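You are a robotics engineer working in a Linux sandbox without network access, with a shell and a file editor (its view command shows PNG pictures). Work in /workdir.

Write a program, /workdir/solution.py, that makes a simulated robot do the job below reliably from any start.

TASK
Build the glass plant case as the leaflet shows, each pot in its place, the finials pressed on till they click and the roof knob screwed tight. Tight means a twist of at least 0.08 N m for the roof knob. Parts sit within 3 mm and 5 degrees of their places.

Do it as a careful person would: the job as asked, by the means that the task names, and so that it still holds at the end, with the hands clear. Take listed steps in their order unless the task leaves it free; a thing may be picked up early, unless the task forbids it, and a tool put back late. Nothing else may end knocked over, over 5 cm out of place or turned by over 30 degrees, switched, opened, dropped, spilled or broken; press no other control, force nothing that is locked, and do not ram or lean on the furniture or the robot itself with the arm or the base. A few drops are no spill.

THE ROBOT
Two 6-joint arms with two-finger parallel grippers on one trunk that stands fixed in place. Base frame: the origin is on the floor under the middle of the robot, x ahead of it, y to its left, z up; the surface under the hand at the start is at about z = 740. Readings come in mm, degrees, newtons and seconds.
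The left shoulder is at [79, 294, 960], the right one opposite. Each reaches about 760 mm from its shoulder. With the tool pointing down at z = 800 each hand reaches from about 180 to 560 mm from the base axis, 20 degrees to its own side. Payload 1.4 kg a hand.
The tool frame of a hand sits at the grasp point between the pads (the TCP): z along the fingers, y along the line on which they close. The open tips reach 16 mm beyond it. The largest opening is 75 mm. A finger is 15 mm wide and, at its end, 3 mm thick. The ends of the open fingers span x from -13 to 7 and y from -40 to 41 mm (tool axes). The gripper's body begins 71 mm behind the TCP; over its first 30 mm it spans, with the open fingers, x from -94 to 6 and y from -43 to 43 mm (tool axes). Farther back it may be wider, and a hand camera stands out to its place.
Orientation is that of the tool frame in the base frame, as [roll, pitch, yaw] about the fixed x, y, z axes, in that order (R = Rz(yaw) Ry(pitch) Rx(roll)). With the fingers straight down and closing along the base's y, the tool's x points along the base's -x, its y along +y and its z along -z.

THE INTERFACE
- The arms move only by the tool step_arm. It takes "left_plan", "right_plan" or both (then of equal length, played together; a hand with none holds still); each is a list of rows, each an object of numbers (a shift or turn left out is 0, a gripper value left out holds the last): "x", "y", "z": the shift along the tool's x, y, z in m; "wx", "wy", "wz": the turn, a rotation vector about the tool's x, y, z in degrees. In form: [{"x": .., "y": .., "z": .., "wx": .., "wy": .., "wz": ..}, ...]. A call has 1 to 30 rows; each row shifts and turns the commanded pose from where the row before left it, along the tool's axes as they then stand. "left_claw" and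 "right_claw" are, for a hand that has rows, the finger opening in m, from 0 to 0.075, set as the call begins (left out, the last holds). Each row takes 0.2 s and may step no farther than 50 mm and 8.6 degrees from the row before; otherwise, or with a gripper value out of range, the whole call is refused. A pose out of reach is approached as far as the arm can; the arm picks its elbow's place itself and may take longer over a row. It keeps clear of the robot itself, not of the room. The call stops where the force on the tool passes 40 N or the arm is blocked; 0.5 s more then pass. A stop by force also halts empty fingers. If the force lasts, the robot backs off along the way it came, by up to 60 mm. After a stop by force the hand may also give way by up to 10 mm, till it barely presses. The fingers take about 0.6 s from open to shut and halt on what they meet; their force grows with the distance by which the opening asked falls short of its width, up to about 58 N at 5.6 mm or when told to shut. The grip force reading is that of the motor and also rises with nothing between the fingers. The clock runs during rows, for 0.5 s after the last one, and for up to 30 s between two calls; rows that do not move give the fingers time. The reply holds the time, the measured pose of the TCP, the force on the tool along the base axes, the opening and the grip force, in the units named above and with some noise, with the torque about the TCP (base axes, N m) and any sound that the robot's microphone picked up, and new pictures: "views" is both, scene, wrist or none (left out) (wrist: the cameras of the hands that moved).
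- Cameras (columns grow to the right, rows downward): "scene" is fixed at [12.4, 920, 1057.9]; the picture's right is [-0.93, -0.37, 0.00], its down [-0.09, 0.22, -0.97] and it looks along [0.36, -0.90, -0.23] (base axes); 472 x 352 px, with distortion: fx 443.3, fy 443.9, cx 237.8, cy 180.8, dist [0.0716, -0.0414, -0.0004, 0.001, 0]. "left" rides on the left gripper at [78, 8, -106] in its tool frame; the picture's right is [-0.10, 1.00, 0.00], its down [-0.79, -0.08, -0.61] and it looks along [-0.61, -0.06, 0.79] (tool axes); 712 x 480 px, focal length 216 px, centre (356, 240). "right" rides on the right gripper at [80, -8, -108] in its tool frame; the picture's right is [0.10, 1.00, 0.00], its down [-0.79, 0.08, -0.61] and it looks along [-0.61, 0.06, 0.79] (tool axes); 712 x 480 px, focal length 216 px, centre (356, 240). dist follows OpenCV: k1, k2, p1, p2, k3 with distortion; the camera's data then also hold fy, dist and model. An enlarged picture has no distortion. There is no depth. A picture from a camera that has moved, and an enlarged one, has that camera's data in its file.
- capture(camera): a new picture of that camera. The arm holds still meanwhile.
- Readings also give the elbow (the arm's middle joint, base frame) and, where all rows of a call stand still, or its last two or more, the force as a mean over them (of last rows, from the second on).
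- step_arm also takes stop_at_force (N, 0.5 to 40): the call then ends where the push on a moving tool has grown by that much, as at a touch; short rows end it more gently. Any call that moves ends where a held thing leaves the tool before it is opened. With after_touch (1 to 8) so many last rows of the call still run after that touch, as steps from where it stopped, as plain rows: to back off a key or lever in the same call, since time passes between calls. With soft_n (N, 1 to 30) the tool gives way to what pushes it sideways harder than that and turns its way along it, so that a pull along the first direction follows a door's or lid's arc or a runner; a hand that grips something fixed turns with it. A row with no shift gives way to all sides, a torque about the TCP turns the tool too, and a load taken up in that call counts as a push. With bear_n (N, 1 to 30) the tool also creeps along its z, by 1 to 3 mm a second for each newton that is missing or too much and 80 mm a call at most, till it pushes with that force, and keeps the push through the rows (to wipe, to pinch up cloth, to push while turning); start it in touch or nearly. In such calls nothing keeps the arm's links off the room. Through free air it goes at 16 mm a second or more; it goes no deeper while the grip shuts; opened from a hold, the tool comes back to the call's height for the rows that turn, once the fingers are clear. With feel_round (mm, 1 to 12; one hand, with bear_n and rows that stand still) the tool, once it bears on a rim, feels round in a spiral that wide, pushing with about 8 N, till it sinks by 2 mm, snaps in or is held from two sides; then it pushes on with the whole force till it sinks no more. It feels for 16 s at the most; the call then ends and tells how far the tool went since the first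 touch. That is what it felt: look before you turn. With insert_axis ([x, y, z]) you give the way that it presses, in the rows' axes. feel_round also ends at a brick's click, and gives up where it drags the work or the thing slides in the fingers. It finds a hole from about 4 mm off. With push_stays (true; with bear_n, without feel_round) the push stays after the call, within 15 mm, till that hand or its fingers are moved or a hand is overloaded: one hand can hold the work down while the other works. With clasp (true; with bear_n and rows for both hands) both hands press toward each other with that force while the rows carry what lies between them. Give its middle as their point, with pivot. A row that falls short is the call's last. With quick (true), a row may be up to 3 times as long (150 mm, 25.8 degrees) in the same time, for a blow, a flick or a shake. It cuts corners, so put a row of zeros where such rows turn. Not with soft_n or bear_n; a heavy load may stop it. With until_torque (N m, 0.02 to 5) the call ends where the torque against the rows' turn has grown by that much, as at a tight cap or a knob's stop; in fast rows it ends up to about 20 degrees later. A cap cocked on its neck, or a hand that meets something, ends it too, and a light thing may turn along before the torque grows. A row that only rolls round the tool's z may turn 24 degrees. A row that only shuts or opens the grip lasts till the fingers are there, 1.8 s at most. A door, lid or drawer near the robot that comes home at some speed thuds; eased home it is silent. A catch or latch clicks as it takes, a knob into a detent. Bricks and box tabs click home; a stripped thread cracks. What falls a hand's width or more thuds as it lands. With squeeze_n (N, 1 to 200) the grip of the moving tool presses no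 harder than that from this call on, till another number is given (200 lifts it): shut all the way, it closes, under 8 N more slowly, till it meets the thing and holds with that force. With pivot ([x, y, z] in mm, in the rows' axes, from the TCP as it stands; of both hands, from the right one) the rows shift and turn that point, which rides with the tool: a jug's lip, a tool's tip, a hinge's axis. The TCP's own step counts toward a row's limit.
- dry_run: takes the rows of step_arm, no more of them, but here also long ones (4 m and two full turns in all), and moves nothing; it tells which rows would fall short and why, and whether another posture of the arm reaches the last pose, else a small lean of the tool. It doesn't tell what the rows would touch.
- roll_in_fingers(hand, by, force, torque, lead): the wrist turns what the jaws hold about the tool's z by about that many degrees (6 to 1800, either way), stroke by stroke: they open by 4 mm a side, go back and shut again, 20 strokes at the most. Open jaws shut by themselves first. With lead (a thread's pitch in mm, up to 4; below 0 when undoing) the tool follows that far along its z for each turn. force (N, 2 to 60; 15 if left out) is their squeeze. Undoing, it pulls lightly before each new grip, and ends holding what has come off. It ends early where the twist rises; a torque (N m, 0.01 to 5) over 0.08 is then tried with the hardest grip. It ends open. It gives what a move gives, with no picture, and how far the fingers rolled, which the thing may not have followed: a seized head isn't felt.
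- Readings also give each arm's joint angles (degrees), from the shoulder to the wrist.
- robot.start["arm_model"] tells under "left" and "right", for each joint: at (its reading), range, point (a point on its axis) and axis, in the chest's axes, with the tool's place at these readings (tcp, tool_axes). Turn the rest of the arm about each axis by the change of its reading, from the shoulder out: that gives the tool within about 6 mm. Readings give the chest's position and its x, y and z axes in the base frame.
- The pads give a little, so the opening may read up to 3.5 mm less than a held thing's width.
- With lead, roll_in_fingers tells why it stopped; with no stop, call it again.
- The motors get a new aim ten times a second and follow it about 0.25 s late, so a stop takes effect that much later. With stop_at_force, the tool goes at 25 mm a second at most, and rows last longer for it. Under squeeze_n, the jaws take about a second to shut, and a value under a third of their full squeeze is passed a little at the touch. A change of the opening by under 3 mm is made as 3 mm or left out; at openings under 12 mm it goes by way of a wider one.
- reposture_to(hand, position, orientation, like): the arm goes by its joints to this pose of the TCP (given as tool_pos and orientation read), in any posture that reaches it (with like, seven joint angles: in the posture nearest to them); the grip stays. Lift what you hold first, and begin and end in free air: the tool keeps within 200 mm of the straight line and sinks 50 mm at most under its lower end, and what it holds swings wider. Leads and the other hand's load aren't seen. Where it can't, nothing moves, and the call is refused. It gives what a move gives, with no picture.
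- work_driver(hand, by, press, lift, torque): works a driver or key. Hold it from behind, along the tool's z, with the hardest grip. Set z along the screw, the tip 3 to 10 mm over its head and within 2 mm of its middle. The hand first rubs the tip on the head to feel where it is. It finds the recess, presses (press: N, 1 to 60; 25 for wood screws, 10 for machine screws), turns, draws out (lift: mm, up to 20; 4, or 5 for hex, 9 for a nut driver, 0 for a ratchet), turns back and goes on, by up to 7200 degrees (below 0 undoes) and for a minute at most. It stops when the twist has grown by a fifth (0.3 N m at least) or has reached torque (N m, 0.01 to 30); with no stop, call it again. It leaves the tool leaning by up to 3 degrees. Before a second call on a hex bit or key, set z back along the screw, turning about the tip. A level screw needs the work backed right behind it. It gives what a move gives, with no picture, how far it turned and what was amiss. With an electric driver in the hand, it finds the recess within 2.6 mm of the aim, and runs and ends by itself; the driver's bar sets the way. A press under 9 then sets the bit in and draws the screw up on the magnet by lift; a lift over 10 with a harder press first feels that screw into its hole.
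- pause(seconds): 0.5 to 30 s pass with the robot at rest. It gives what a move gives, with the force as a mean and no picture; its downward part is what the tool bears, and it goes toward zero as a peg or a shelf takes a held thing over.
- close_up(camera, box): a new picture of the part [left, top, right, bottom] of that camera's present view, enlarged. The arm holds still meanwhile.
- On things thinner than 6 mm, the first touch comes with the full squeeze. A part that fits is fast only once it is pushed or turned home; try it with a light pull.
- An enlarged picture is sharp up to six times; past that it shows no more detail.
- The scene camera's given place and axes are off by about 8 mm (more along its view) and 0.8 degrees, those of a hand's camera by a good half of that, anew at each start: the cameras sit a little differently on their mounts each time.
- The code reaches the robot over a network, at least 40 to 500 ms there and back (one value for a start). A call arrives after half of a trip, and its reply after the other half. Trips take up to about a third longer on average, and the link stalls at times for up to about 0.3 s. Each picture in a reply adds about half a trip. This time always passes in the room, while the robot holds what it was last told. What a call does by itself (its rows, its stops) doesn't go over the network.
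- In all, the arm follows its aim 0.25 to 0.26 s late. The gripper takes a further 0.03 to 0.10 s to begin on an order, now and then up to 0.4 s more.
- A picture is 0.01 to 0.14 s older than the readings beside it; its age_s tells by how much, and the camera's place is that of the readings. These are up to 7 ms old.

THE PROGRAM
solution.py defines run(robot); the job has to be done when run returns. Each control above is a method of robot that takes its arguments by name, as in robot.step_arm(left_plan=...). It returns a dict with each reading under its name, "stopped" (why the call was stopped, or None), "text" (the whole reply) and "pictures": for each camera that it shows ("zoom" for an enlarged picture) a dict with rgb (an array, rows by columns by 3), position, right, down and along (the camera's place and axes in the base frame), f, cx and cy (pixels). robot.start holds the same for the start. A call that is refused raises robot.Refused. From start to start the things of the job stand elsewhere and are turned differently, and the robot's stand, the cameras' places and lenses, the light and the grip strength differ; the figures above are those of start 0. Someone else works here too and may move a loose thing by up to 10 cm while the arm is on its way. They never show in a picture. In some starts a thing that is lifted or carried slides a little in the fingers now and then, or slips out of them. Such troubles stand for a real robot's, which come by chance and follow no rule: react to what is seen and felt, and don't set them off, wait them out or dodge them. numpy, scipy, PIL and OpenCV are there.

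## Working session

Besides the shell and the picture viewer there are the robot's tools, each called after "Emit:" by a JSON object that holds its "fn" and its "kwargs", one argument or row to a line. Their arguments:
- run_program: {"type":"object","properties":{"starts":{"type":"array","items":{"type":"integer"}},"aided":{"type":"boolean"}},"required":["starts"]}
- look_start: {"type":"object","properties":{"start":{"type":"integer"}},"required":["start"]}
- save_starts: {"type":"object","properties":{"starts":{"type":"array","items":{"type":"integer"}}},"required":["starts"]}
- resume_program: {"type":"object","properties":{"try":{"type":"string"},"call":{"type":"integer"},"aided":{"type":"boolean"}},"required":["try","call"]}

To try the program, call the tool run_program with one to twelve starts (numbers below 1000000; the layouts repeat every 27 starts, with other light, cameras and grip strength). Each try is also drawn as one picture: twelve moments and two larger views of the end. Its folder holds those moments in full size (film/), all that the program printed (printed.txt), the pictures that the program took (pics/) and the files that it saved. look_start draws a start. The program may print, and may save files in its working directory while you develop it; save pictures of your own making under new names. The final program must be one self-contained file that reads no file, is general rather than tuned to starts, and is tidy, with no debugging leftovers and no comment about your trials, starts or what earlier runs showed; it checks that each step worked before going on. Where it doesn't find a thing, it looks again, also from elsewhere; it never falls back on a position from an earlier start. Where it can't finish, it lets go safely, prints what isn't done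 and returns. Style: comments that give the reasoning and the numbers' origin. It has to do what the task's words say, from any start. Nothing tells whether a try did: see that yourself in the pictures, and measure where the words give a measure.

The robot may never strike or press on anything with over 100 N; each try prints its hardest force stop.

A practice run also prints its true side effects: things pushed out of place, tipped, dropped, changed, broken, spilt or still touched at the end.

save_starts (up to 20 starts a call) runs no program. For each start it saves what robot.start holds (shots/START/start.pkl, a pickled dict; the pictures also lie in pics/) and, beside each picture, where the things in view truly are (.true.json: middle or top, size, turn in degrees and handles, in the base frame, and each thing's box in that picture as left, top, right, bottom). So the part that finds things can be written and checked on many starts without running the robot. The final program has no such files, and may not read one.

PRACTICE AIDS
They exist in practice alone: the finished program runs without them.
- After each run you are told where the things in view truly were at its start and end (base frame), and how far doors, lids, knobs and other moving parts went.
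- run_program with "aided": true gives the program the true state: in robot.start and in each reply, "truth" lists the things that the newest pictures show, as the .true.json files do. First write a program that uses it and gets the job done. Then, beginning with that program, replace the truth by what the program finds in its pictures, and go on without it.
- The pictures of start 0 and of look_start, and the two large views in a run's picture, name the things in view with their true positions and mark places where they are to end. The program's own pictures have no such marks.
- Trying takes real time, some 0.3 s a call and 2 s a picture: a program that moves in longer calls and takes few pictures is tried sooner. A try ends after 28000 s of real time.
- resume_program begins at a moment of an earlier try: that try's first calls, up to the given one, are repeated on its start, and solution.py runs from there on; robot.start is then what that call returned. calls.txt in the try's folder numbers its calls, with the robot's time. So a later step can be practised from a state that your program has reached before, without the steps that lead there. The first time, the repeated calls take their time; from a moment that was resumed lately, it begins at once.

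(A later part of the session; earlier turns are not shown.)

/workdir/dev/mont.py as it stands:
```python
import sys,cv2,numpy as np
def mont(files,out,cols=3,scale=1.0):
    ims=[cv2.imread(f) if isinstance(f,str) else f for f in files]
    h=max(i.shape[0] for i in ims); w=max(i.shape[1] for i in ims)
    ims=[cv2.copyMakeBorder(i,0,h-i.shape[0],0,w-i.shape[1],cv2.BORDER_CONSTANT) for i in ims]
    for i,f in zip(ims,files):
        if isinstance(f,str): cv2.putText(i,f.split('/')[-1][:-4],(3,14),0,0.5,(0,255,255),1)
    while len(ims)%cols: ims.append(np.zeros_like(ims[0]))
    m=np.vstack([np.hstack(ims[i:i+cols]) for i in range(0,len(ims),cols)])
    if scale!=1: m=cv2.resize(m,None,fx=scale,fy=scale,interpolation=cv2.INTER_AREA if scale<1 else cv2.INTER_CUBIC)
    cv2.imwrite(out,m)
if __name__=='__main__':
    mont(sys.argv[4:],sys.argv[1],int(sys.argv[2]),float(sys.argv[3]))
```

View /tmp/m.png

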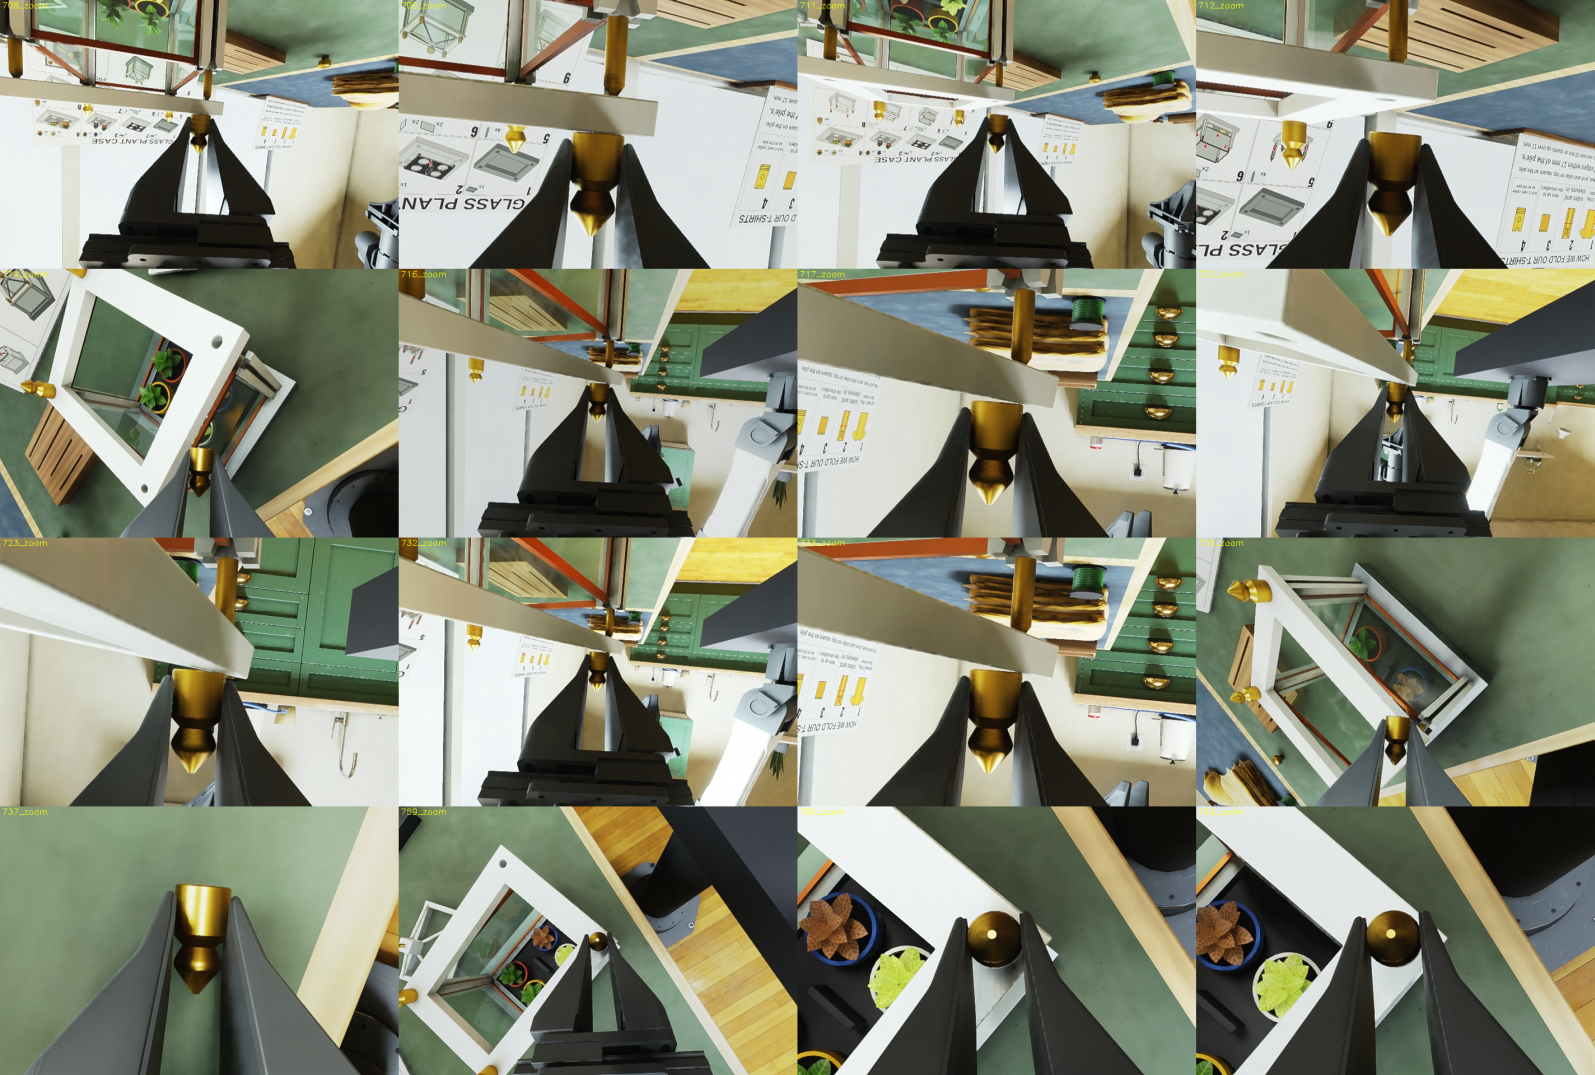

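```bash
cd /workdir/dev && python3 mont.py /tmp/m.png 4 0.56 $(for n in 537 551 572 575 589 604 622 624 630 636 643 644 658 680 701 703; do echo ../runs/068_start156/pics/${n}_zoom.png; done); python3 - <<'E'
L=[l.split() for l in open(f'/workdir/runs/068_start156/calls.txt')]; t=[float(l[1]) for l in L]
print(' '.join('%s%s:%.1f'%(L[i][0],'C' if 'close_up' in L[i] else '',t[i]-t[i-1]) for i in range(575,660)))
E
```

```text
576:1.3 577:1.6 578:1.7 579:2.6 580C:0.2 581:1.5 582:1.3 583:1.1 584:2.3 585:3.6 586C:0.2 587:1.9 588C:0.1 589:1.7 590:1.1 591:1.6 592:6.2 593C:0.2 594C:0.3 595:2.0 596:1.1 597:1.1 598:1.0 599:1.1 600:1.3 601:1.3 602:1.3 603:1.1 604:2.3 605:4.4 606:3.9 607C:0.2 608:1.4 609:1.1 610:1.5 611:1.1 612:1.0 613:1.3 614:1.3 615:1.3 616:1.3 617:1.3 618:1.3 619:1.3 620:1.2 621:1.3 622:1.3 623:1.3 624:1.3 625:1.5 626:3.3 627:4.0 628:4.3 629C:0.2 630:1.7 631:1.1 632:1.1 633:1.3 634:1.3 635:1.2 636:1.3 637:1.3 638:1.3 639:1.3 640:1.3 641:1.3 642:1.2 643:1.3 644:1.3 645:1.3 646:1.7 647:3.1 648:4.1 649C:0.2 650:2.5 651C:0.2 652:1.6 653:1.1 654:1.7 655:6.1 656C:0.2 657C:0.3 658:1.9 659C:0.2 660C:0.3
```

View /tmp/m.png

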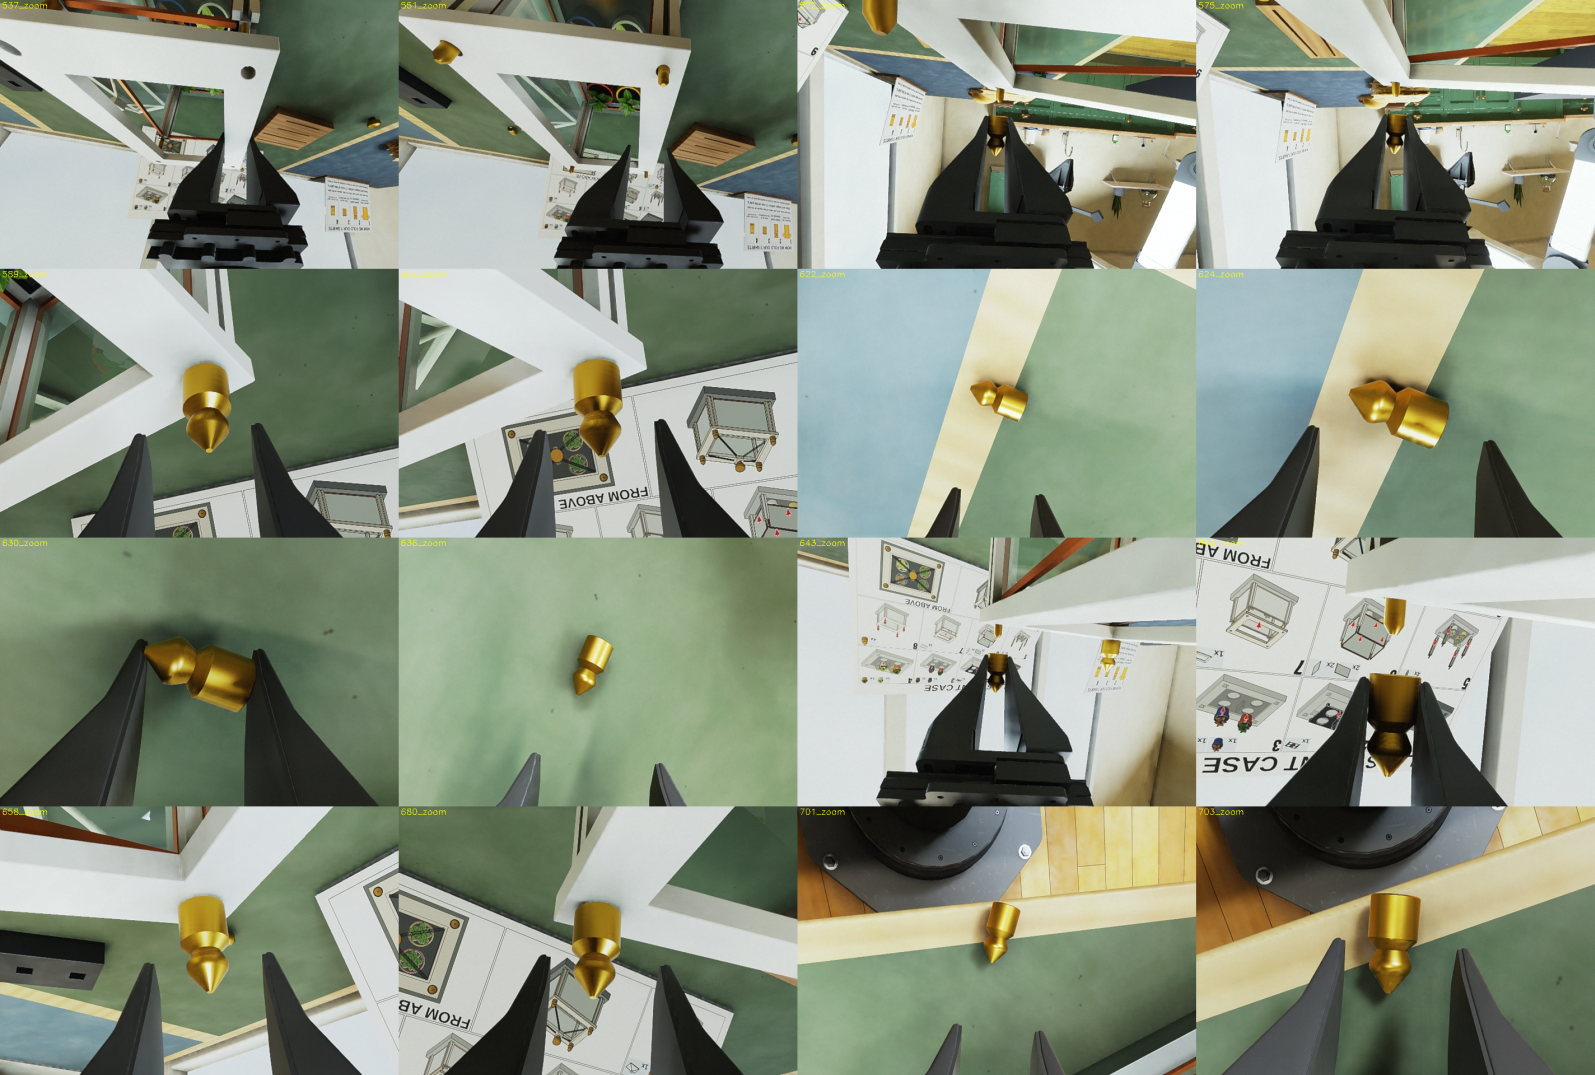

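```bash
cd /workdir; ls; ls runs 2>/dev/null | tail -3; wc -l solution.py dev/src/*; cat dev/lastpics.sh
```

```text
dev
pics
runs
shots
solution.py
start0
068_start154
068_start155
068_start156
  2662 solution.py
    13 dev/src/00_head.py
   257 dev/src/10_geom.py
   128 dev/src/20_kin.py
   192 dev/src/30_parts.py
   114 dev/src/35_kinds.py
   211 dev/src/40_vision.py
   115 dev/src/42_search.py
    49 dev/src/45_calib.py
   149 dev/src/50_arm.py
   258 dev/src/60_bench.py
   226 dev/src/65_survey.py
   327 dev/src/70_plan.py
   330 dev/src/75_hands.py
   293 dev/src/80_job.py
  5324 total
#!/bin/bash
# lastpics.sh RUN : each try's last close-up
cd /workdir/dev; python3 mont.py /tmp/m.png ${2:-4} ${3:-0.55} $(for d in ../runs/$1_*; do ls $d/pics/*.png | sort -V | tail -1; done)
```

```bash
cd /workdir; cat dev/src/80_job.py
```

```text
# ---------------------------------------------------------------------------------------------
# The job, in the leaflet's order
# ---------------------------------------------------------------------------------------------

class Job(Hands):
    def __init__(self, robot):
        super().__init__(robot)
        self.leg = None  # the latest one
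        self.waiting = []  # parts for which room is being made
        self.front = 1  # which of the plinth's long sides faces the robot

    @contextlib.contextmanager
    def optional(self):
        """For what only makes the job easier: trouble just ends it, unless a hand is left loaded."""
        try:
            yield
        except Trouble:
            if any(map(self.carried, self.arms)):
                raise

    def make_room(self, thing):
        """Sees to it that a hand can get at a part: puts its neighbours aside, or draws it in."""
        near = sorted((other for other in self.loose() if other not in self.waiting + [thing]),
                      key=lambda other: norm(other.middle - thing.middle))[:4]
        choices = [others for count in (0, 1, 2) for others in itertools.combinations(near, count)]
        small = thing.shape.radius < 45 and not self.frame.base
        for rake, others in itertools.product((False, True) if small else (False,), choices):
            solids = self.solids([thing, *others] + [self.frame] * rake)
            if self.rake_way(thing, solids) if rake else self.takeable(thing, solids):
                break
        else:
            return
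        kept_clear, waiting = self.kept_clear, self.waiting
        try:
            self.waiting = waiting + [thing]
            self.kept_clear = kept_clear + [block(235, 110, 0, 50, -105) @ shift(*-thing.pose[:2, 3], -TABLE)]
            for other in others:
                self.carry(other, None)
            if rake:
                self.rake(thing)
        finally:
            self.kept_clear, self.waiting = kept_clear, waiting

    def rake(self, thing):
        frame = self.frame
        self.look_again(thing)
        way = self.rake_way(thing, self.solids([thing, frame]))
        if way:
            self.carry(frame, way[0])
            near = way[1] @ inverse(way[0].pose) @ frame.pose
            self.drag(frame, frame, self.slide_leg(frame, frame, near, self.solids([thing, frame]))[1])
            thing.put(shift(*raked(thing, frame.pose) - thing.middle) @ thing.pose)
            self.carry(frame, None)
            self.look_again(thing)

    def fetch(self, thing, seat, detour, failed):
        """Looks once more where a part is, and picks it up for its next leg."""
        if thing.lost:
            self.locate(thing)
        for _ in range(3):
            self.make_room(thing)
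            leg = self.plan(thing, seat, detour, failed)
            like = leg.arm.joints_for(thing.pose @ leg.grip @ shift(z=-100))
            if not self.look_again(thing.base or thing, leg.arm, like):
                break
        self.leg = leg
        self.take(thing, leg)

    def recover(self, thing, troubles):
        """After trouble with a part: gets the hand into free air and finds out how things stand."""
        leg = self.leg
        if thing.base in self.arms and leg.arm.slipped:
            thing.put(thing.pose)
            self.withdraw(leg.arm, thing.kind.back, leg.opening, 1)
            self.locate(thing, [leg.seat])
        elif thing.base in self.arms:
            if leg.seat.base:
                depth = leg.seat.entry + 12 - self.height(thing, leg.seat.pose)
                if depth > 3 and norm(thing.pose[:2, 3] - leg.seat.pose[:2, 3]) < 20:
                    leg.arm.slide(raised(leg.arm.pose, depth), stride=15)
                with contextlib.suppress(Trouble):  # the seat is looked at again from close by in any case
                    self.look_again(leg.seat.base)
        elif thing.base and troubles > 1:
            self.look_again(thing.base)
            self.locate(thing, [leg.seat] if leg else [])

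    def carry(self, thing, seat):
        """Brings a part to its seat, by as many legs as it takes; with no seat, out of the way."""
        self.leg = self.leg if thing.base in self.arms else None
        legs, failed, upset = 0, [], False
        while legs < 9:
            try:
                if upset:
                    upset = False
                    self.recover(thing, len(failed))
                detour = DETOUR * (1 + legs)
                if thing.base in self.arms:
                    self.leg = self.plan(thing, seat, detour, failed, self.leg)
                else:
                    self.fetch(thing, seat, detour, failed)
                if thing.base in self.arms:
                    self.set_down(thing, self.leg)
                    if self.leg.seat is seat or not seat:
                        return
                legs += 1
            except Trouble as trouble:
                failed += [self.leg] * (3 if thing.lost else 1)  # two searches at most
                legs, upset = 0, True
                if len(failed) > 5:
                    raise
                print("The %s needs another try: %s." % (thing.name, trouble))
        raise Trouble("the %s could not be brought to its place" % thing.name)

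    def clear_way(self, thing, goal, stuck):
        """Puts aside what is in a thing's way. What cannot be moved is added to `stuck`."""
        for other in self.in_the_way(thing, goal):
            if other not in stuck:
                with self.optional():
                    self.plan(other, None)
                    self.carry(other, None)
                if other in self.in_the_way(thing, goal, 5):
                    stuck.append(other)
                    return False
        return True

    def drag(self, thing, handle, leg):
        """Slides a thing over the table to the leg's seat, by a handle that is part of it."""
        arm = leg.arm
        local = self.grasp(handle, leg) @ inverse(handle.pose) @ thing.pose
        try:
            tool = leg.seat.pose @ inverse(local)
            arm.slide(tool, stride=16)
            # The soft arm trails by up to 3 mm for each newton of friction, which is made up for.
            for _ in range(3):
                off = gap(tool, arm.pose)[0]
                if off < 5 or arm.nudge(tool, (0, 0, 0), min(0.9, 25 / off)):
                    break
        finally:
            thing.lay(arm.pose @ local)
            arm.held_width = 0.0
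            self.let_go(arm, handle)
        self.look_again(thing, arm)

    def reserve(self, site):
        """Keeps what is put aside from where the plinth and the rack will go."""
        self.kept_clear = self.swept(self.plinth, site) + self.swept(self.rack, self.rack_site())
        self.coming = block(104, 79, 0, 190)[None] @ inverse(site)

    def site_plinth(self):
        plinth, stuck = self.plinth, [self.rack, self.stand, self.easel]
        for _ in range(8):
            leg = self.best_site(stuck)
            if not leg:
                break
            self.reserve(leg.seat.pose)
            with self.optional():
                if self.clear_way(plinth, leg.seat.pose, stuck) and not self.look_again(plinth, leg.arm):
                    self.drag(plinth, plinth, leg)
        self.reserve(plinth.pose)
        self.front = 1 if plinth.pose[0, 1] > 0 else -1

    def site_rack(self):
        """Pulls the rack by its first pane as far as is needed, and takes it back by the last."""
        rack = self.rack
        for _ in range(4):
            site, panes = self.rack_site(), self.family(rack)[1:]
            if gap(site, rack.pose)[0] < 1:
                return
            with self.optional():
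                self.clear_way(rack, site, [self.plinth, self.stand, self.easel])
                if not self.look_again(rack):
                    pane = min(panes, key=lambda pane: pane.local[1, 3])
                    cost, leg = self.slide_leg(rack, pane, site, self.solids([rack, *panes]))
                    if np.isfinite(cost):
                        self.rack_home = rack.pose if self.rack_home is None else self.rack_home
                        self.drag(rack, pane, leg)

    def gather(self):
        """Moves the parts that the case would shut in, or that lie out of reach, while there is
        room and the frame is at hand."""
        for thing in (self.frame, self.knob, *self.finials, self.roof):
            with self.optional():
                if thing.lost:
                    self.locate(thing)
                later = np.concatenate([self.solids(self.loose() + self.posts + self.panes), self.coming])
                if not self.takeable(thing, later):
                    self.carry(thing, None)

    def plant(self, colour):
        """The leaflet shows the case with a long side to the front, which is the one nearer to the
        robot: orange and blue stand at the back, orange and yellow on the left."""
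        x, y = {"orange": (-36, 22), "blue": (36, 22), "yellow": (-36, -22), "white": (36, -22)}[colour]
        seat = Seat(shift(self.front * x, self.front * y, 6), self.plinth, 14, 1.0, 6)
        pot = next(pot for pot in self.pots if colour in pot.name)
        if not self.takeable(pot, self.solids(self.loose())):
            self.site_rack()
        self.carry(pot, seat)

    def fit_next(self, things, seats):
        """Takes the part that is easiest to get at to the hardest of the free seats."""
        loose = [thing for thing in things if thing.base is not self.plinth]
        thing = min(loose, key=lambda thing: min(norm(thing.middle - (*arm.kin.base, TABLE)) for arm in self.arms))
        seat = self.hardest(thing.kind, seats)
        self.carry(thing, seat)
        return thing, seat

    def fit_pane(self, pane):
        self.site_rack()
        self.carry(pane, self.hardest(pane.kind, self.grooves[pane.kind]))

    def fit_finial(self):
        """The leaning hand that brings a finial is too soft to press it home, so it is gripped
        anew from above."""
        finial, pin = self.fit_next(self.finials, self.pins)
        failed = []
        while not self.leg.arm.clicked:
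            if len(failed) > 3:
                raise Trouble("a finial did not click")
            self.leg = self.plan(finial, pin, np.inf, failed)
            failed.append(self.leg)
            try:
                self.press_on(finial, self.leg)
            except Trouble as trouble:
                print("The finial needs another push: %s." % trouble)
                self.look_again(self.plinth)
                self.locate(finial, [pin])
                if not finial.base:
                    self.carry(finial, pin)

    def fit_knob(self):
        seat = self.seats[KNOB]
        for last_chance in (False, False, True):
            if not self.knob.base:
                self.carry(self.knob, seat)
            try:
                return self.screw_on(self.knob)
            except Trouble as trouble:
                if last_chance:
                    raise
                print("The knob needs another try: %s." % trouble)
                self.look_again(self.plinth)
                self.locate(self.knob, [seat])

    def stand_down(self):
        """Puts down what a hand still holds, and takes both hands clear."""
        for arm in sorted(self.arms, key=lambda arm: arm.parked):
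            held = self.carried(arm)
            with contextlib.suppress(Trouble):
                if held:
                    self.carry(held, None)
            with contextlib.suppress(Trouble):
                if self.carried(arm):
                    self.abandon(arm, held)
                self.park(arm)

    def abandon(self, arm, thing):
        """Lowers a part that nothing will take till it rests on what is below, and leaves it there."""
        arm.slide(raised(arm.pose, TABLE - apply(thing.pose, thing.shape.hull)[:, 2].min() - 5), stop_at_force=8)
        thing.put(thing.pose)
        self.let_go(arm, thing)

    def steps(self):
        yield "finding the parts", self.survey
        yield "bringing the plinth within reach", self.site_plinth
        yield "the grid", functools.partial(self.carry, self.grid, self.seats[GRID])
        for colour in POT_COLOURS:
            yield "the %s pot" % colour, functools.partial(self.plant, colour)
        yield "the posts", self.gather
        for _ in range(4):
            yield "the posts", functools.partial(self.fit_next, self.posts, self.sockets)
        for pane in self.panes[::-1]:  # the nearest is the handle by which the rack is moved
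            yield "the panes", functools.partial(self.fit_pane, pane)
        yield "the frame", self.gather
        yield "the frame", functools.partial(self.carry, self.frame, self.seats[FRAME])
        for _ in range(4):
            yield "the finials", self.fit_finial
        yield "the roof", functools.partial(self.carry, self.roof, self.seats[ROOF])
        yield "the knob", self.fit_knob


def run(robot):
    job = Job(robot)
    steps = list(job.steps())
    try:
        while steps:
            steps[0][1]()
            del steps[0]
        print("The case is built.")
    except Exception as reason:  # whatever it is, the hands still have to be made safe
        print("Stopped: %s. Not done: %s." % (reason, ", ".join(dict(steps))))
    job.stand_down()
```

```bash
cd /workdir; cat dev/src/75_hands.py
```

```text
# ---------------------------------------------------------------------------------------------
# Taking and setting down. The last millimetres always go by what the hand's own camera sees of
# the part and of its seat, so that the arm's remaining errors cancel.
# ---------------------------------------------------------------------------------------------

IN_HAND = (1.2, 0.4, 1.2, 0.6, 1.5, 0.6)  # how a part may be off in the tool frame; the pads fix y
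TIGHT = 0.2  # N m: well over the 0.08 that count as tight, so as to stand clear of the reading's noise


class Hands(Planner):
    def see(self, things, views, doubt, pose=None):
        """Fits things that are fixed to one another; unless that is clear, also with more doubt."""
        shape, blockers = as_one(things), self.blockers(things)
        views = [view.behind(blockers) for view in views]
        best, to_beat = None, 0.42 if things[0] is self.roof else 0.5  # its white ribs fade against the case
        for factor in (1, 3, 7):
            fit = fit_pose(shape, things[0].pose if pose is None else pose, factor * doubt, views)
            if fit.good(to_beat):
                best, to_beat = fit.pose, fit.share + 0.06
                if fit.share > (0.65 if fit.surprise < 1.8 else 0.84):
                    break
        if best is None:
            raise Trouble("the %s is not where it was expected" % things[0].name)
        return best

    def can_show(self, view, thing):
        return len(visible_edges(thing.shape, thing.pose, view.behind(self.blockers([thing])))) > 45

    def look_again(self, thing, arm=None, like=None):
        """Looks from well above at a thing on the table. Says whether it had moved."""
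        before = thing.pose
        view = self.look_at(thing.middle, thing.shape.radius + 55, self.family(thing), arm and [arm], like)
        merit, seen, _ = self.judge(thing, before, [view], 4)
        thing.put(NOWHERE)
        if merit < 0.75:  # a holder that is off by one hole would still fit quite well
            search = Search([view.behind(self.blockers())], 4, before[:2, 3], [thing.shape.radius + 110] * 2)
            rival = self.guesses(thing, search, thing.kind.stances, 4)[0]
            if rival[0] > merit + 0.08:
                merit, seen, _ = rival
        if merit > 0.45:
            thing.lay(seen)
        elif not self.look_for([thing], before[:3, 3]):
            if not len(thing.kind.grips) or thing is self.plinth:
                thing.put(before)  # what it holds is still to be kept clear of
            raise Trouble("the %s was not found" % thing.name)
        self.bar_sides()
        # Of the poses that look alike, the one nearest to the old one is the true one.
        if lean_of(thing.pose) < 45:
            thing.put(min(thing.pose @ thing.kind.spins, key=lambda pose: gap(pose, before)[1]))
        return norm(place_of(before, thing.shape.middle) - thing.middle) > 8 or gap(before, thing.pose)[1] > 8

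    def locate(self, thing, seats=()):
        """Finds a part that is not where it should be: in a hole near by, or on the table."""
        near = self.plinth.middle if thing.lost else thing.middle
        thing.put(NOWHERE)
        seats = [seat for seat in (*seats, *self.holes.get(thing.kind, ()))
                 if seat.base and self.is_free(seat) and norm(seat.pose[:2, 3] - near[:2]) < 150]
        pane = thing.kind in self.grooves  # lying flat it is too wide for the fingers
        self.eyes = []
        for seat in sorted(seats, key=lambda seat: norm(seat.pose[:2, 3] - near[:2])) * (3 if pane else 1):
            view = self.look_at(place_of(seat.pose, thing.shape.middle), thing.shape.radius + 30)
            merit, seen, _ = self.judge(thing, seat.pose, [view], 2)
            if merit > 0.6 and gap(seen, seat.pose)[0] < (15 if pane else 8):  # a pane leans in its slot
                self.eyes = []
                return thing.put(seat.pose, seat.base)
            self.eyes.append(view.eye)
        if pane or not self.look_for([thing], near):
            raise Trouble("the %s was not found" % thing.name)
        self.bar_sides()

    def withdraw(self, arm, distance, opening, wait=3):
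        """Opens the fingers and draws them back along themselves, as far as the arm can."""
        arm.held_width = 0.0
        tools = arm.pose @ shift(z=-np.linspace(0, distance, 8))
        reached = np.logical_and.accumulate(arm.kin.slack(arm.joints_for(tools)) > -8)
        arm.slide(tools[max(reached.sum() - 1, 0)], stride=20, wait=wait, opening=max(opening, 13))

    def grasp(self, thing, leg):
        """Closes the fingers on a thing. Gives its pose in the tool frame."""
        arm, kind = leg.arm, thing.kind
        self.travel(arm, thing.pose @ leg.grip @ shift(z=-kind.back), opening=leg.opening)
        view = arm.view(thing.middle, thing.shape.radius + 25)
        doubt = table_doubt(thing.pose, view, 1.5)
        if thing.base:  # it may lean in its hole, a pane in its slot by 4 degrees
            doubt = np.hstack([doubt, np.diag([0, 0, 0, 2.5 if thing.base is self.rack else 0.6, 0.6, 0])])
        # Where little of it can show from here, the look from above has to do.
        tool = (self.see([thing], [view], doubt) if self.can_show(view, thing) else thing.pose) @ leg.grip
        if gap(tool, thing.pose @ leg.grip)[0] > 12:
            raise Trouble("the %s has moved" % thing.name)
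        try:
            # The joints follow unevenly, so all but a slight correction is made on its own.
            clear = tool @ shift(z=-kind.back)
            off, turned = gap(clear, arm.pose)
            if off + 2 * turned > 5:
                arm.slide(clear)
                arm.settle(clear, within=2)
            free = arm.force
            if (arm.slide(clear @ shift(z=8), tool, stride=20) or gap(tool, arm.pose)[0] > 9
                    or norm(arm.force - free) > 18):
                raise Trouble("the fingers could not get round the %s" % thing.name)
            arm.settle(tool, within=1.2)
            missed = to_vector(inverse(tool) @ arm.pose)
            arm.set_fingers(0)
            if not max(kind.width - 4.5, 1) < arm.width < leg.opening - 8 or norm(missed[:3]) > 4:
                raise Trouble("the fingers did not close well on the %s" % thing.name)
        except Trouble:
            self.withdraw(arm, kind.back, leg.opening)
            raise
        arm.held_width = arm.width
        # The pads centre it and square it up; along them it stays as it was.
        return inverse(leg.grip @ from_vector(missed * [1, 0, 1, 0, 1, 0]))

    def take(self, thing, leg):
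        """Lifts a part. Fingers that come askew turn a slender one to lie along them, and it is left so."""
        arm, home = leg.arm, Seat(thing.local, thing.base)
        local = self.grasp(thing, leg)
        if thing.kind.askew[leg.choice[2]] and thing.kind in (FINIAL, POST):
            return self.let_go(arm, thing)
        within = [] if home.base else self.in_the_way(thing, thing.pose, 0)
        # The fingertips reach 33 mm down a post, so beyond that they would tell if it stayed behind.
        rise = max([34 if thing.kind is POST else LIFT] + [2 * (other.middle[2] - TABLE) + 5 for other in within])
        thing.local, thing.base, gripped = local, arm, arm.aimed
        if home.base is self.rack:
            self.lean_inwards(arm, thing, home)
        arm.slide(raised(arm.aimed, rise + 3), stride=12)
        if home.base:
            self.lift_clear(arm, thing, home, gripped)

    @staticmethod
    def lean_inwards(arm, pane, slot):
        """A pane that leans away from the light rack's middle wedges ever more as the rack tips up
        with it. Leaning towards the middle, by half its play, it comes free by that."""
        hinge = slot.pose @ shift(z=10)
        wanted = 2 * np.sign(inverse(slot.local)[1, 3])
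        lean = np.degrees(np.arcsin(hinge[:3, 1] @ pane.pose[:3, 2]))
        arm.slide(hinge @ turn(X_AXIS, lean - wanted) @ inverse(hinge) @ arm.aimed, stride=8)

    def came_along(self, holder, thing, home, view):
        """Whether the picture shows a holder rather hanging on the lifted part than where it stood."""
        view = view.behind(self.blockers([holder]))
        hanging = shift(*thing.pose[:3, 3] - home.pose[:3, 3]) @ holder.pose
        doubt = np.hstack([table_doubt(hanging, view, 1.0), doubt_about(hanging, thing.pose, [1.5, 1.5, 4, 3, 3, 0.5])])
        stayed = fit_pose(holder.shape, holder.pose, table_doubt(holder.pose, view, 1.0), [view])
        fit = fit_pose(holder.shape, hanging, doubt, [view])
        return fit.good(max(stayed.share + 0.12, 0.55)) and fit.pose[2, 3] > TABLE + 7

    def lift_clear(self, arm, thing, home, gripped):
        """A part that sticks, or that has slid in the fingers, is still in its holder and would
        take that along. `gripped` is where the tool was before the lift."""
        top = thing.middle[2]
        for _ in range(3):
            view = arm.view(thing.middle, thing.shape.radius + 20)
            doubt = np.hstack([doubt_about(thing.pose, arm.pose, IN_HAND), np.diag([0, 0, 14, 0, 0, 0])])
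            fit = fit_pose(thing.shape, thing.pose, doubt, [view.behind(self.blockers([thing]))])
            if self.came_along(home.base, thing, home, view):
                arm.slide(gripped, stride=8)
            elif fit.good() and abs(self.height(thing, fit.pose)) > 5:
                thing.put(fit.pose, arm)
            else:
                return
            if self.height(thing, home.pose) < 11:  # well inside, so it can be gripped anew
                thing.put(home.pose, home.base)
                self.let_go(arm, thing)
                raise Trouble("the %s did not come out of the %s" % (thing.name, home.base.name))
            arm.slide(raised(arm.aimed, max(top - thing.middle[2], 0)), stride=12)

    @staticmethod
    def feet(thing):
        """The corners of a part's foot, in its own frame."""
        x, y, _ = thing.shape.filling.max(0)
        return np.array([(a * x, b * y, 0) for a, b in CORNERS])

    def see_both(self, arm, thing, seat):
        """Looks at the held part and its seat, whole and close up. Gives the seat's pose."""
        feet = self.feet(thing)
        views = [arm.view(thing.middle, max(thing.shape.radius + 20, 100 if seat.base else 0))]
        if seat.base:
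            spots = apply(thing.pose, feet if thing.shape.radius > 76 else [(0, 0, 0)])
            spots = spots[::2] if feet[0, 1] < 5 else spots
            views += [arm.view(spot, 38) for spot in spots if len(spots) < 2 or views[0].shows(spot[None])]
        doubt = doubt_about(thing.pose, arm.pose, IN_HAND)
        try:
            thing.put(self.see([thing], views, doubt), arm)
        except Trouble:
            if seat.base:
                raise
        if not seat.base:
            return seat.pose  # on the table it is set down by touch
        guides = [other for other in self.family(seat.base) if other.kind in seat.guides] or [seat.base]
        known = guides[0].pose
        off = self.see(guides, views, table_doubt(known, views[0], 1.0)) @ inverse(known)
        if seat is self.seats[KNOB]:  # the roof has a little play on the frame
            views = [view.behind(self.blockers([self.roof])) for view in views]
            play = np.diag([1.2, 1.2, 0.3, 0.1, 0.1, 0.5])
            off = fit_pose(ROOF.shape, off @ self.roof.pose, play, views).pose @ inverse(self.roof.pose)
        return off @ seat.pose

    def hover(self, thing, leg):
        """Brings the part over its seat. Gives the pose at which it will be home, as seen from there."""
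        arm, seat = leg.arm, leg.seat
        self.travel(arm, raised(seat.pose @ leg.spin, seat.entry + 12) @ inverse(thing.local))
        for _ in range(3):
            goal = self.see_both(arm, thing, seat) @ leg.spin
            above = raised(goal, seat.entry + 12)
            if norm(apply(above, self.feet(thing)) - apply(thing.pose, self.feet(thing)), axis=1).max() < 9:
                break
            arm.slide(above @ inverse(thing.local))
        return goal

    @staticmethod
    def height(thing, goal):
        return thing.middle[2] - place_of(goal, thing.shape.middle)[2]

    def lower(self, arm, thing, goal, seat):
        """Lowers the part till it rests on something, and gives its height there. The arm is a
        spring of about 2 N per mm, so the way that it lags behind its command tells of a touch
        better than its force reading."""
        feet = apply(thing.local, self.feet(thing))
        tool = goal @ inverse(thing.local)
        arm.slide(raised(tool, seat.entry + 4))
        arm.settle(raised(tool, seat.entry + 4), feet, seat.aim)
        free, height, weight = min(arm.lag, 1), self.height(thing, goal), arm.force[2]
        while height > -4:
            # Short steps, so that being caught costs 25 N at most.
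            step = np.clip(height + 6 - (arm.lag - free), 4, 9 if height > seat.entry - 32 else 13)
            stopped = arm.nudge(raised(tool, height), feet.mean(0), 0.4, step)
            before, height = height, self.height(thing, goal)
            slight = 2.5 if arm.force[2] - weight > 9 else 4.5 if before - height < 0.6 * step else 8
            if stopped or arm.lag - free > slight:
                break
        return height

    def press_on(self, thing, leg):
        """Grips a part where it sits and pushes harder and harder, till the click or to about 30 N.
        The wrist gives way under the push, so the tool is steered back to its line at each step."""
        arm = leg.arm
        arm.clicked = False
        foot = self.grasp(thing, leg)[:3, 3]
        tool, free = arm.pose, min(arm.force[2], 3)
        arm.held_width = 0.0
        for _ in range(14):
            if (arm.clicked or arm.force[2] - free > 28
                    or arm.nudge(raised(tool, arm.pose[2, 3] - tool[2, 3]), foot, 0.7, 4)):
                break
        self.let_go(arm, thing)

    def start_thread(self, arm, knob):
        """The knob sits on just the tip of its stud, and would fall at a touch, till it is turned."""
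        axis = shift(*knob.pose[:3, 3])
        tools = axis @ turn(Z_AXIS, -np.arange(0, 200, 6)) @ inverse(axis) @ shift(*arm.sag) @ arm.aimed
        fine = np.logical_and.accumulate(self.turnable(arm, tools, knob))
        arm.follow(arm.joints_for(shift(*-arm.sag) @ tools[:max(fine.sum(), 1)]), 30, until_torque=0.3)

    def screw_on(self, knob):
        """Turns the knob stroke by stroke till it binds. Squeezing with 35 N, the pads slip on it at
        about 0.5 N m, which spares the thread."""
        arm, tools = self.stroke(knob)
        local = self.grasp(knob, Leg(arm, inverse(knob.pose) @ tools[0], KNOB.openings[0], None))
        axis = shift(*place_of(arm.pose @ local, (0, 0, 18)))
        tools = axis @ turn(Z_AXIS, -6 * np.arange(len(tools))) @ inverse(axis) @ arm.aimed
        # The command lies a little off the plan, and a stroke that met a joint's limit would end there.
        room = arm.kin.slack(arm.joints_for(np.array([tools, raised(tools, -2.5)]))).min(0)
        tools = tools[longest_run(room > min(1.5, np.median(room) - 0.1))]

        def reached():
            return gap(tools, arm.pose)[1].argmin()

        arm.held_width, friction, twist = 0.0, None, 0.0
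        for _ in range(600 // len(tools)):  # ten turns
            arm.set_fingers(0, squeeze_n=35)
            if arm.width < KNOB.width - 6:
                break
            if arm.follow(arm.joints_for(raised(tools[reached():], -2.5)), 45, until_torque=0.25):
                # A stop takes the strain off, so the twist is put on once more to be read at rest.
                arm.slide(axis @ turn(Z_AXIS, -9) @ inverse(axis) @ arm.pose, stride=12)
            friction = np.clip(arm.twist, 0, 0.15) if friction is None else friction
            twist = arm.twist - friction
            if twist > TIGHT:
                break
            arm.follow(arm.joints_for(tools[reached()::-1]), 45, 3, opening=35)
        self.let_go(arm, knob)
        if twist <= TIGHT:
            raise Trouble("the knob did not get tight")
        print("The knob holds a twist of %.2f N m." % twist)
        knob.put(raised(self.seats[KNOB].pose, -THREAD), self.plinth)

    def let_go(self, arm, thing):
        """Takes the strain off the arm first, or it would spring against the part. On the table,
        the fingertips must not be left bearing on it."""
        arm.slide(raised(shift(*-0.7 * arm.sag) @ arm.pose, -1 if thing.base else 1))
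        self.withdraw(arm, thing.kind.back, max(arm.width, thing.kind.width) + (20 if thing.kind is KNOB else 9))

    def check_seated(self, arm, thing, goal):
        """Looks whether the part has stayed where it was let go."""
        view = arm.view(thing.middle, thing.shape.radius + 25)
        if not self.can_show(view, thing):
            return  # a pane may be hidden by a post; it was felt to be home
        doubt = np.hstack([table_doubt(goal, view, 1.0, 0.5), np.diag([0, 0, 0, 0.6, 0.6, 0])])
        # Since it was felt to be home, a fair fit there counts for more than a better one elsewhere.
        fit = fit_pose(thing.shape, goal, doubt, [view.behind(self.blockers([thing]))])
        seen = fit.pose if fit.good(0.58) else self.see([thing], [view], doubt, goal)
        off = place_of(seen, thing.shape.middle) - place_of(goal, thing.shape.middle)
        ray = unit(thing.middle - view.eye)
        off -= 0.6 * (off @ ray) * ray  # one picture tells the distance least well
        if norm(off[:2]) > 2.8 or abs(off[2]) > 4 or lean_of(inverse(goal) @ seen) > 4:
            thing.put(seen, thing.base)
            raise Trouble("the %s does not sit in its place" % thing.name)

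    def set_down(self, thing, leg):
        arm, seat = leg.arm, leg.seat
        # If the seen place does not take it, places round that are tried.
        for x, y in ((0, 0), (0, 0), (1.2, 0), (-1.2, 0), (0, 1.2), (0, -1.2)):
            goal = shift(x, y) @ self.hover(thing, leg)
            arm.clicked = False
            height = self.lower(arm, thing, goal, seat)
            if seat is self.seats[KNOB]:  # it drops so little that only a picture can tell
                height = self.height(thing, self.see_both(arm, thing, seat))
            if height < seat.home:
                break
            arm.slide(raised(goal, seat.entry + 12) @ inverse(thing.local), stride=15)
        else:
            raise Trouble("the %s does not go in" % thing.name)
        if seat is self.seats[KNOB]:
            self.start_thread(arm, thing)
        thing.put(seat.pose @ leg.spin, seat.base)
        self.let_go(arm, thing)
        if seat.base and seat not in (*self.pins, self.seats[KNOB]):  # those are yet to be made fast
            self.check_seated(arm, thing, goal)
```

```bash
cd /workdir/runs/068_start156; ls; cat printed.txt; grep -n "" calls.txt | sed -n '640,760p' | cut -c1-230
```

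```text
calls.txt
film
film.png
pics
printed.txt
solution.py
The finial needs another try: the frame is not where it was expected.
The finial needs another try: the frame is not where it was expected.
The finial needs another try: the frame is not where it was expected.
The finial needs another try: the frame is not where it was expected.
The finial needs another try: the frame is not where it was expected.
The knob needs another try: the fingers could not get round the knob.
The knob holds a twist of 0.46 N m.
The case is built.
640:640 1010.5 s step_arm
641:641 1011.8 s step_arm
642:642 1013.0 s step_arm
643:643 1014.3 s step_arm
644:644 1015.6 s step_arm
645:645 1016.9 s step_arm
646:646 1018.6 s step_arm
647:647 1021.7 s step_arm
648:648 1025.8 s step_arm
649:649 1026.0 s close_up
650:650 1028.5 s step_arm
651:651 1028.7 s close_up
652:652 1030.3 s step_arm
653:653 1031.4 s step_arm
654:654 1033.1 s step_arm
655:655 1039.2 s step_arm
656:656 1039.4 s close_up
657:657 1039.7 s close_up
658:658 1041.6 s step_arm
659:659 1041.8 s close_up
660:660 1042.1 s close_up
661:661 1047.4 s step_arm
662:662 1047.6 s close_up
663:663 1053.1 s step_arm
664:664 1053.3 s close_up
665:665 1053.6 s close_up
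666:666 1058.3 s step_arm
667:667 1058.5 s close_up
668:668 1064.1 s step_arm
669:669 1064.3 s close_up
670:670 1064.6 s close_up
671:671 1069.2 s step_arm
672:672 1069.4 s close_up
673:673 1075.1 s step_arm
674:674 1075.3 s close_up
675:675 1075.6 s close_up
676:676 1080.3 s step_arm
677:677 1080.5 s close_up
678:678 1085.6 s step_arm
679:679 1085.8 s close_up
680:680 1086.1 s close_up
681:681 1090.9 s step_arm
682:682 1091.0 s close_up
683:683 1096.7 s step_arm
684:684 1096.8 s close_up
685:685 1098.2 s step_arm
686:686 1099.5 s step_arm
687:687 1100.8 s step_arm
688:688 1102.9 s step_arm
689:689 1108.5 s step_arm
690:690 1115.2 s step_arm
691:691 1115.4 s close_up
692:692 1118.9 s step_arm
693:693 1119.1 s close_up
694:694 1120.3 s step_arm
695:695 1121.4 s step_arm
696:696 1122.9 s step_arm
697:697 1124.0 s step_arm
698:698 1125.1 s step_arm
699:699 1126.2 s step_arm
700:700 1127.2 s step_arm
701:701 1128.3 s step_arm
702:702 1130.0 s step_arm
703:703 1137.1 s step_arm
704:704 1138.0 s step_arm
705:705 1138.1 s close_up
706:706 1138.4 s close_up
707:707 1140.4 s step_arm
708:708 1140.6 s close_up
709:709 1140.9 s close_up
710:710 1142.9 s step_arm
711:711 1143.0 s close_up
712:712 1143.3 s close_up
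713:713 1145.1 s step_arm
714:714 1146.4 s step_arm
715:715 1147.7 s step_arm
716:716 1149.0 s step_arm
717:717 1150.3 s step_arm
718:718 1151.6 s step_arm
719:719 1152.8 s step_arm
720:720 1154.1 s step_arm
721:721 1155.4 s step_arm
722:722 1157.5 s step_arm
723:723 1162.0 s step_arm
724:724 1162.2 s close_up
725:725 1163.4 s step_arm
726:726 1164.5 s step_arm
727:727 1166.0 s step_arm
728:728 1167.0 s step_arm
729:729 1168.1 s step_arm
730:730 1169.2 s step_arm
731:731 1170.5 s step_arm
732:732 1171.8 s step_arm
733:733 1172.9 s step_arm
734:734 1175.2 s step_arm
735:735 1179.6 s step_arm
736:736 1184.5 s step_arm
737:737 1184.7 s close_up
738:738 1187.5 s step_arm
739:739 1187.7 s close_up
740:740 1191.6 s step_arm
741:741 1191.7 s close_up
742:742 1193.4 s step_arm
743:743 1194.5 s step_arm
744:744 1195.6 s step_arm
745:745 1197.2 s step_arm
746:746 1202.5 s step_arm
747:747 1202.7 s close_up
748:748 1204.1 s step_arm
749:749 1205.4 s step_arm
750:750 1206.7 s step_arm
751:751 1209.0 s step_arm
752:752 1214.1 s step_arm
753:753 1220.2 s step_arm
754:754 1220.4 s close_up
755:755 1223.5 s step_arm
756:756 1223.6 s close_up
757:757 1225.1 s step_arm
758:758 1226.3 s step_arm
759:759 1227.8 s step_arm
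760:760 1228.9 s step_arm
```

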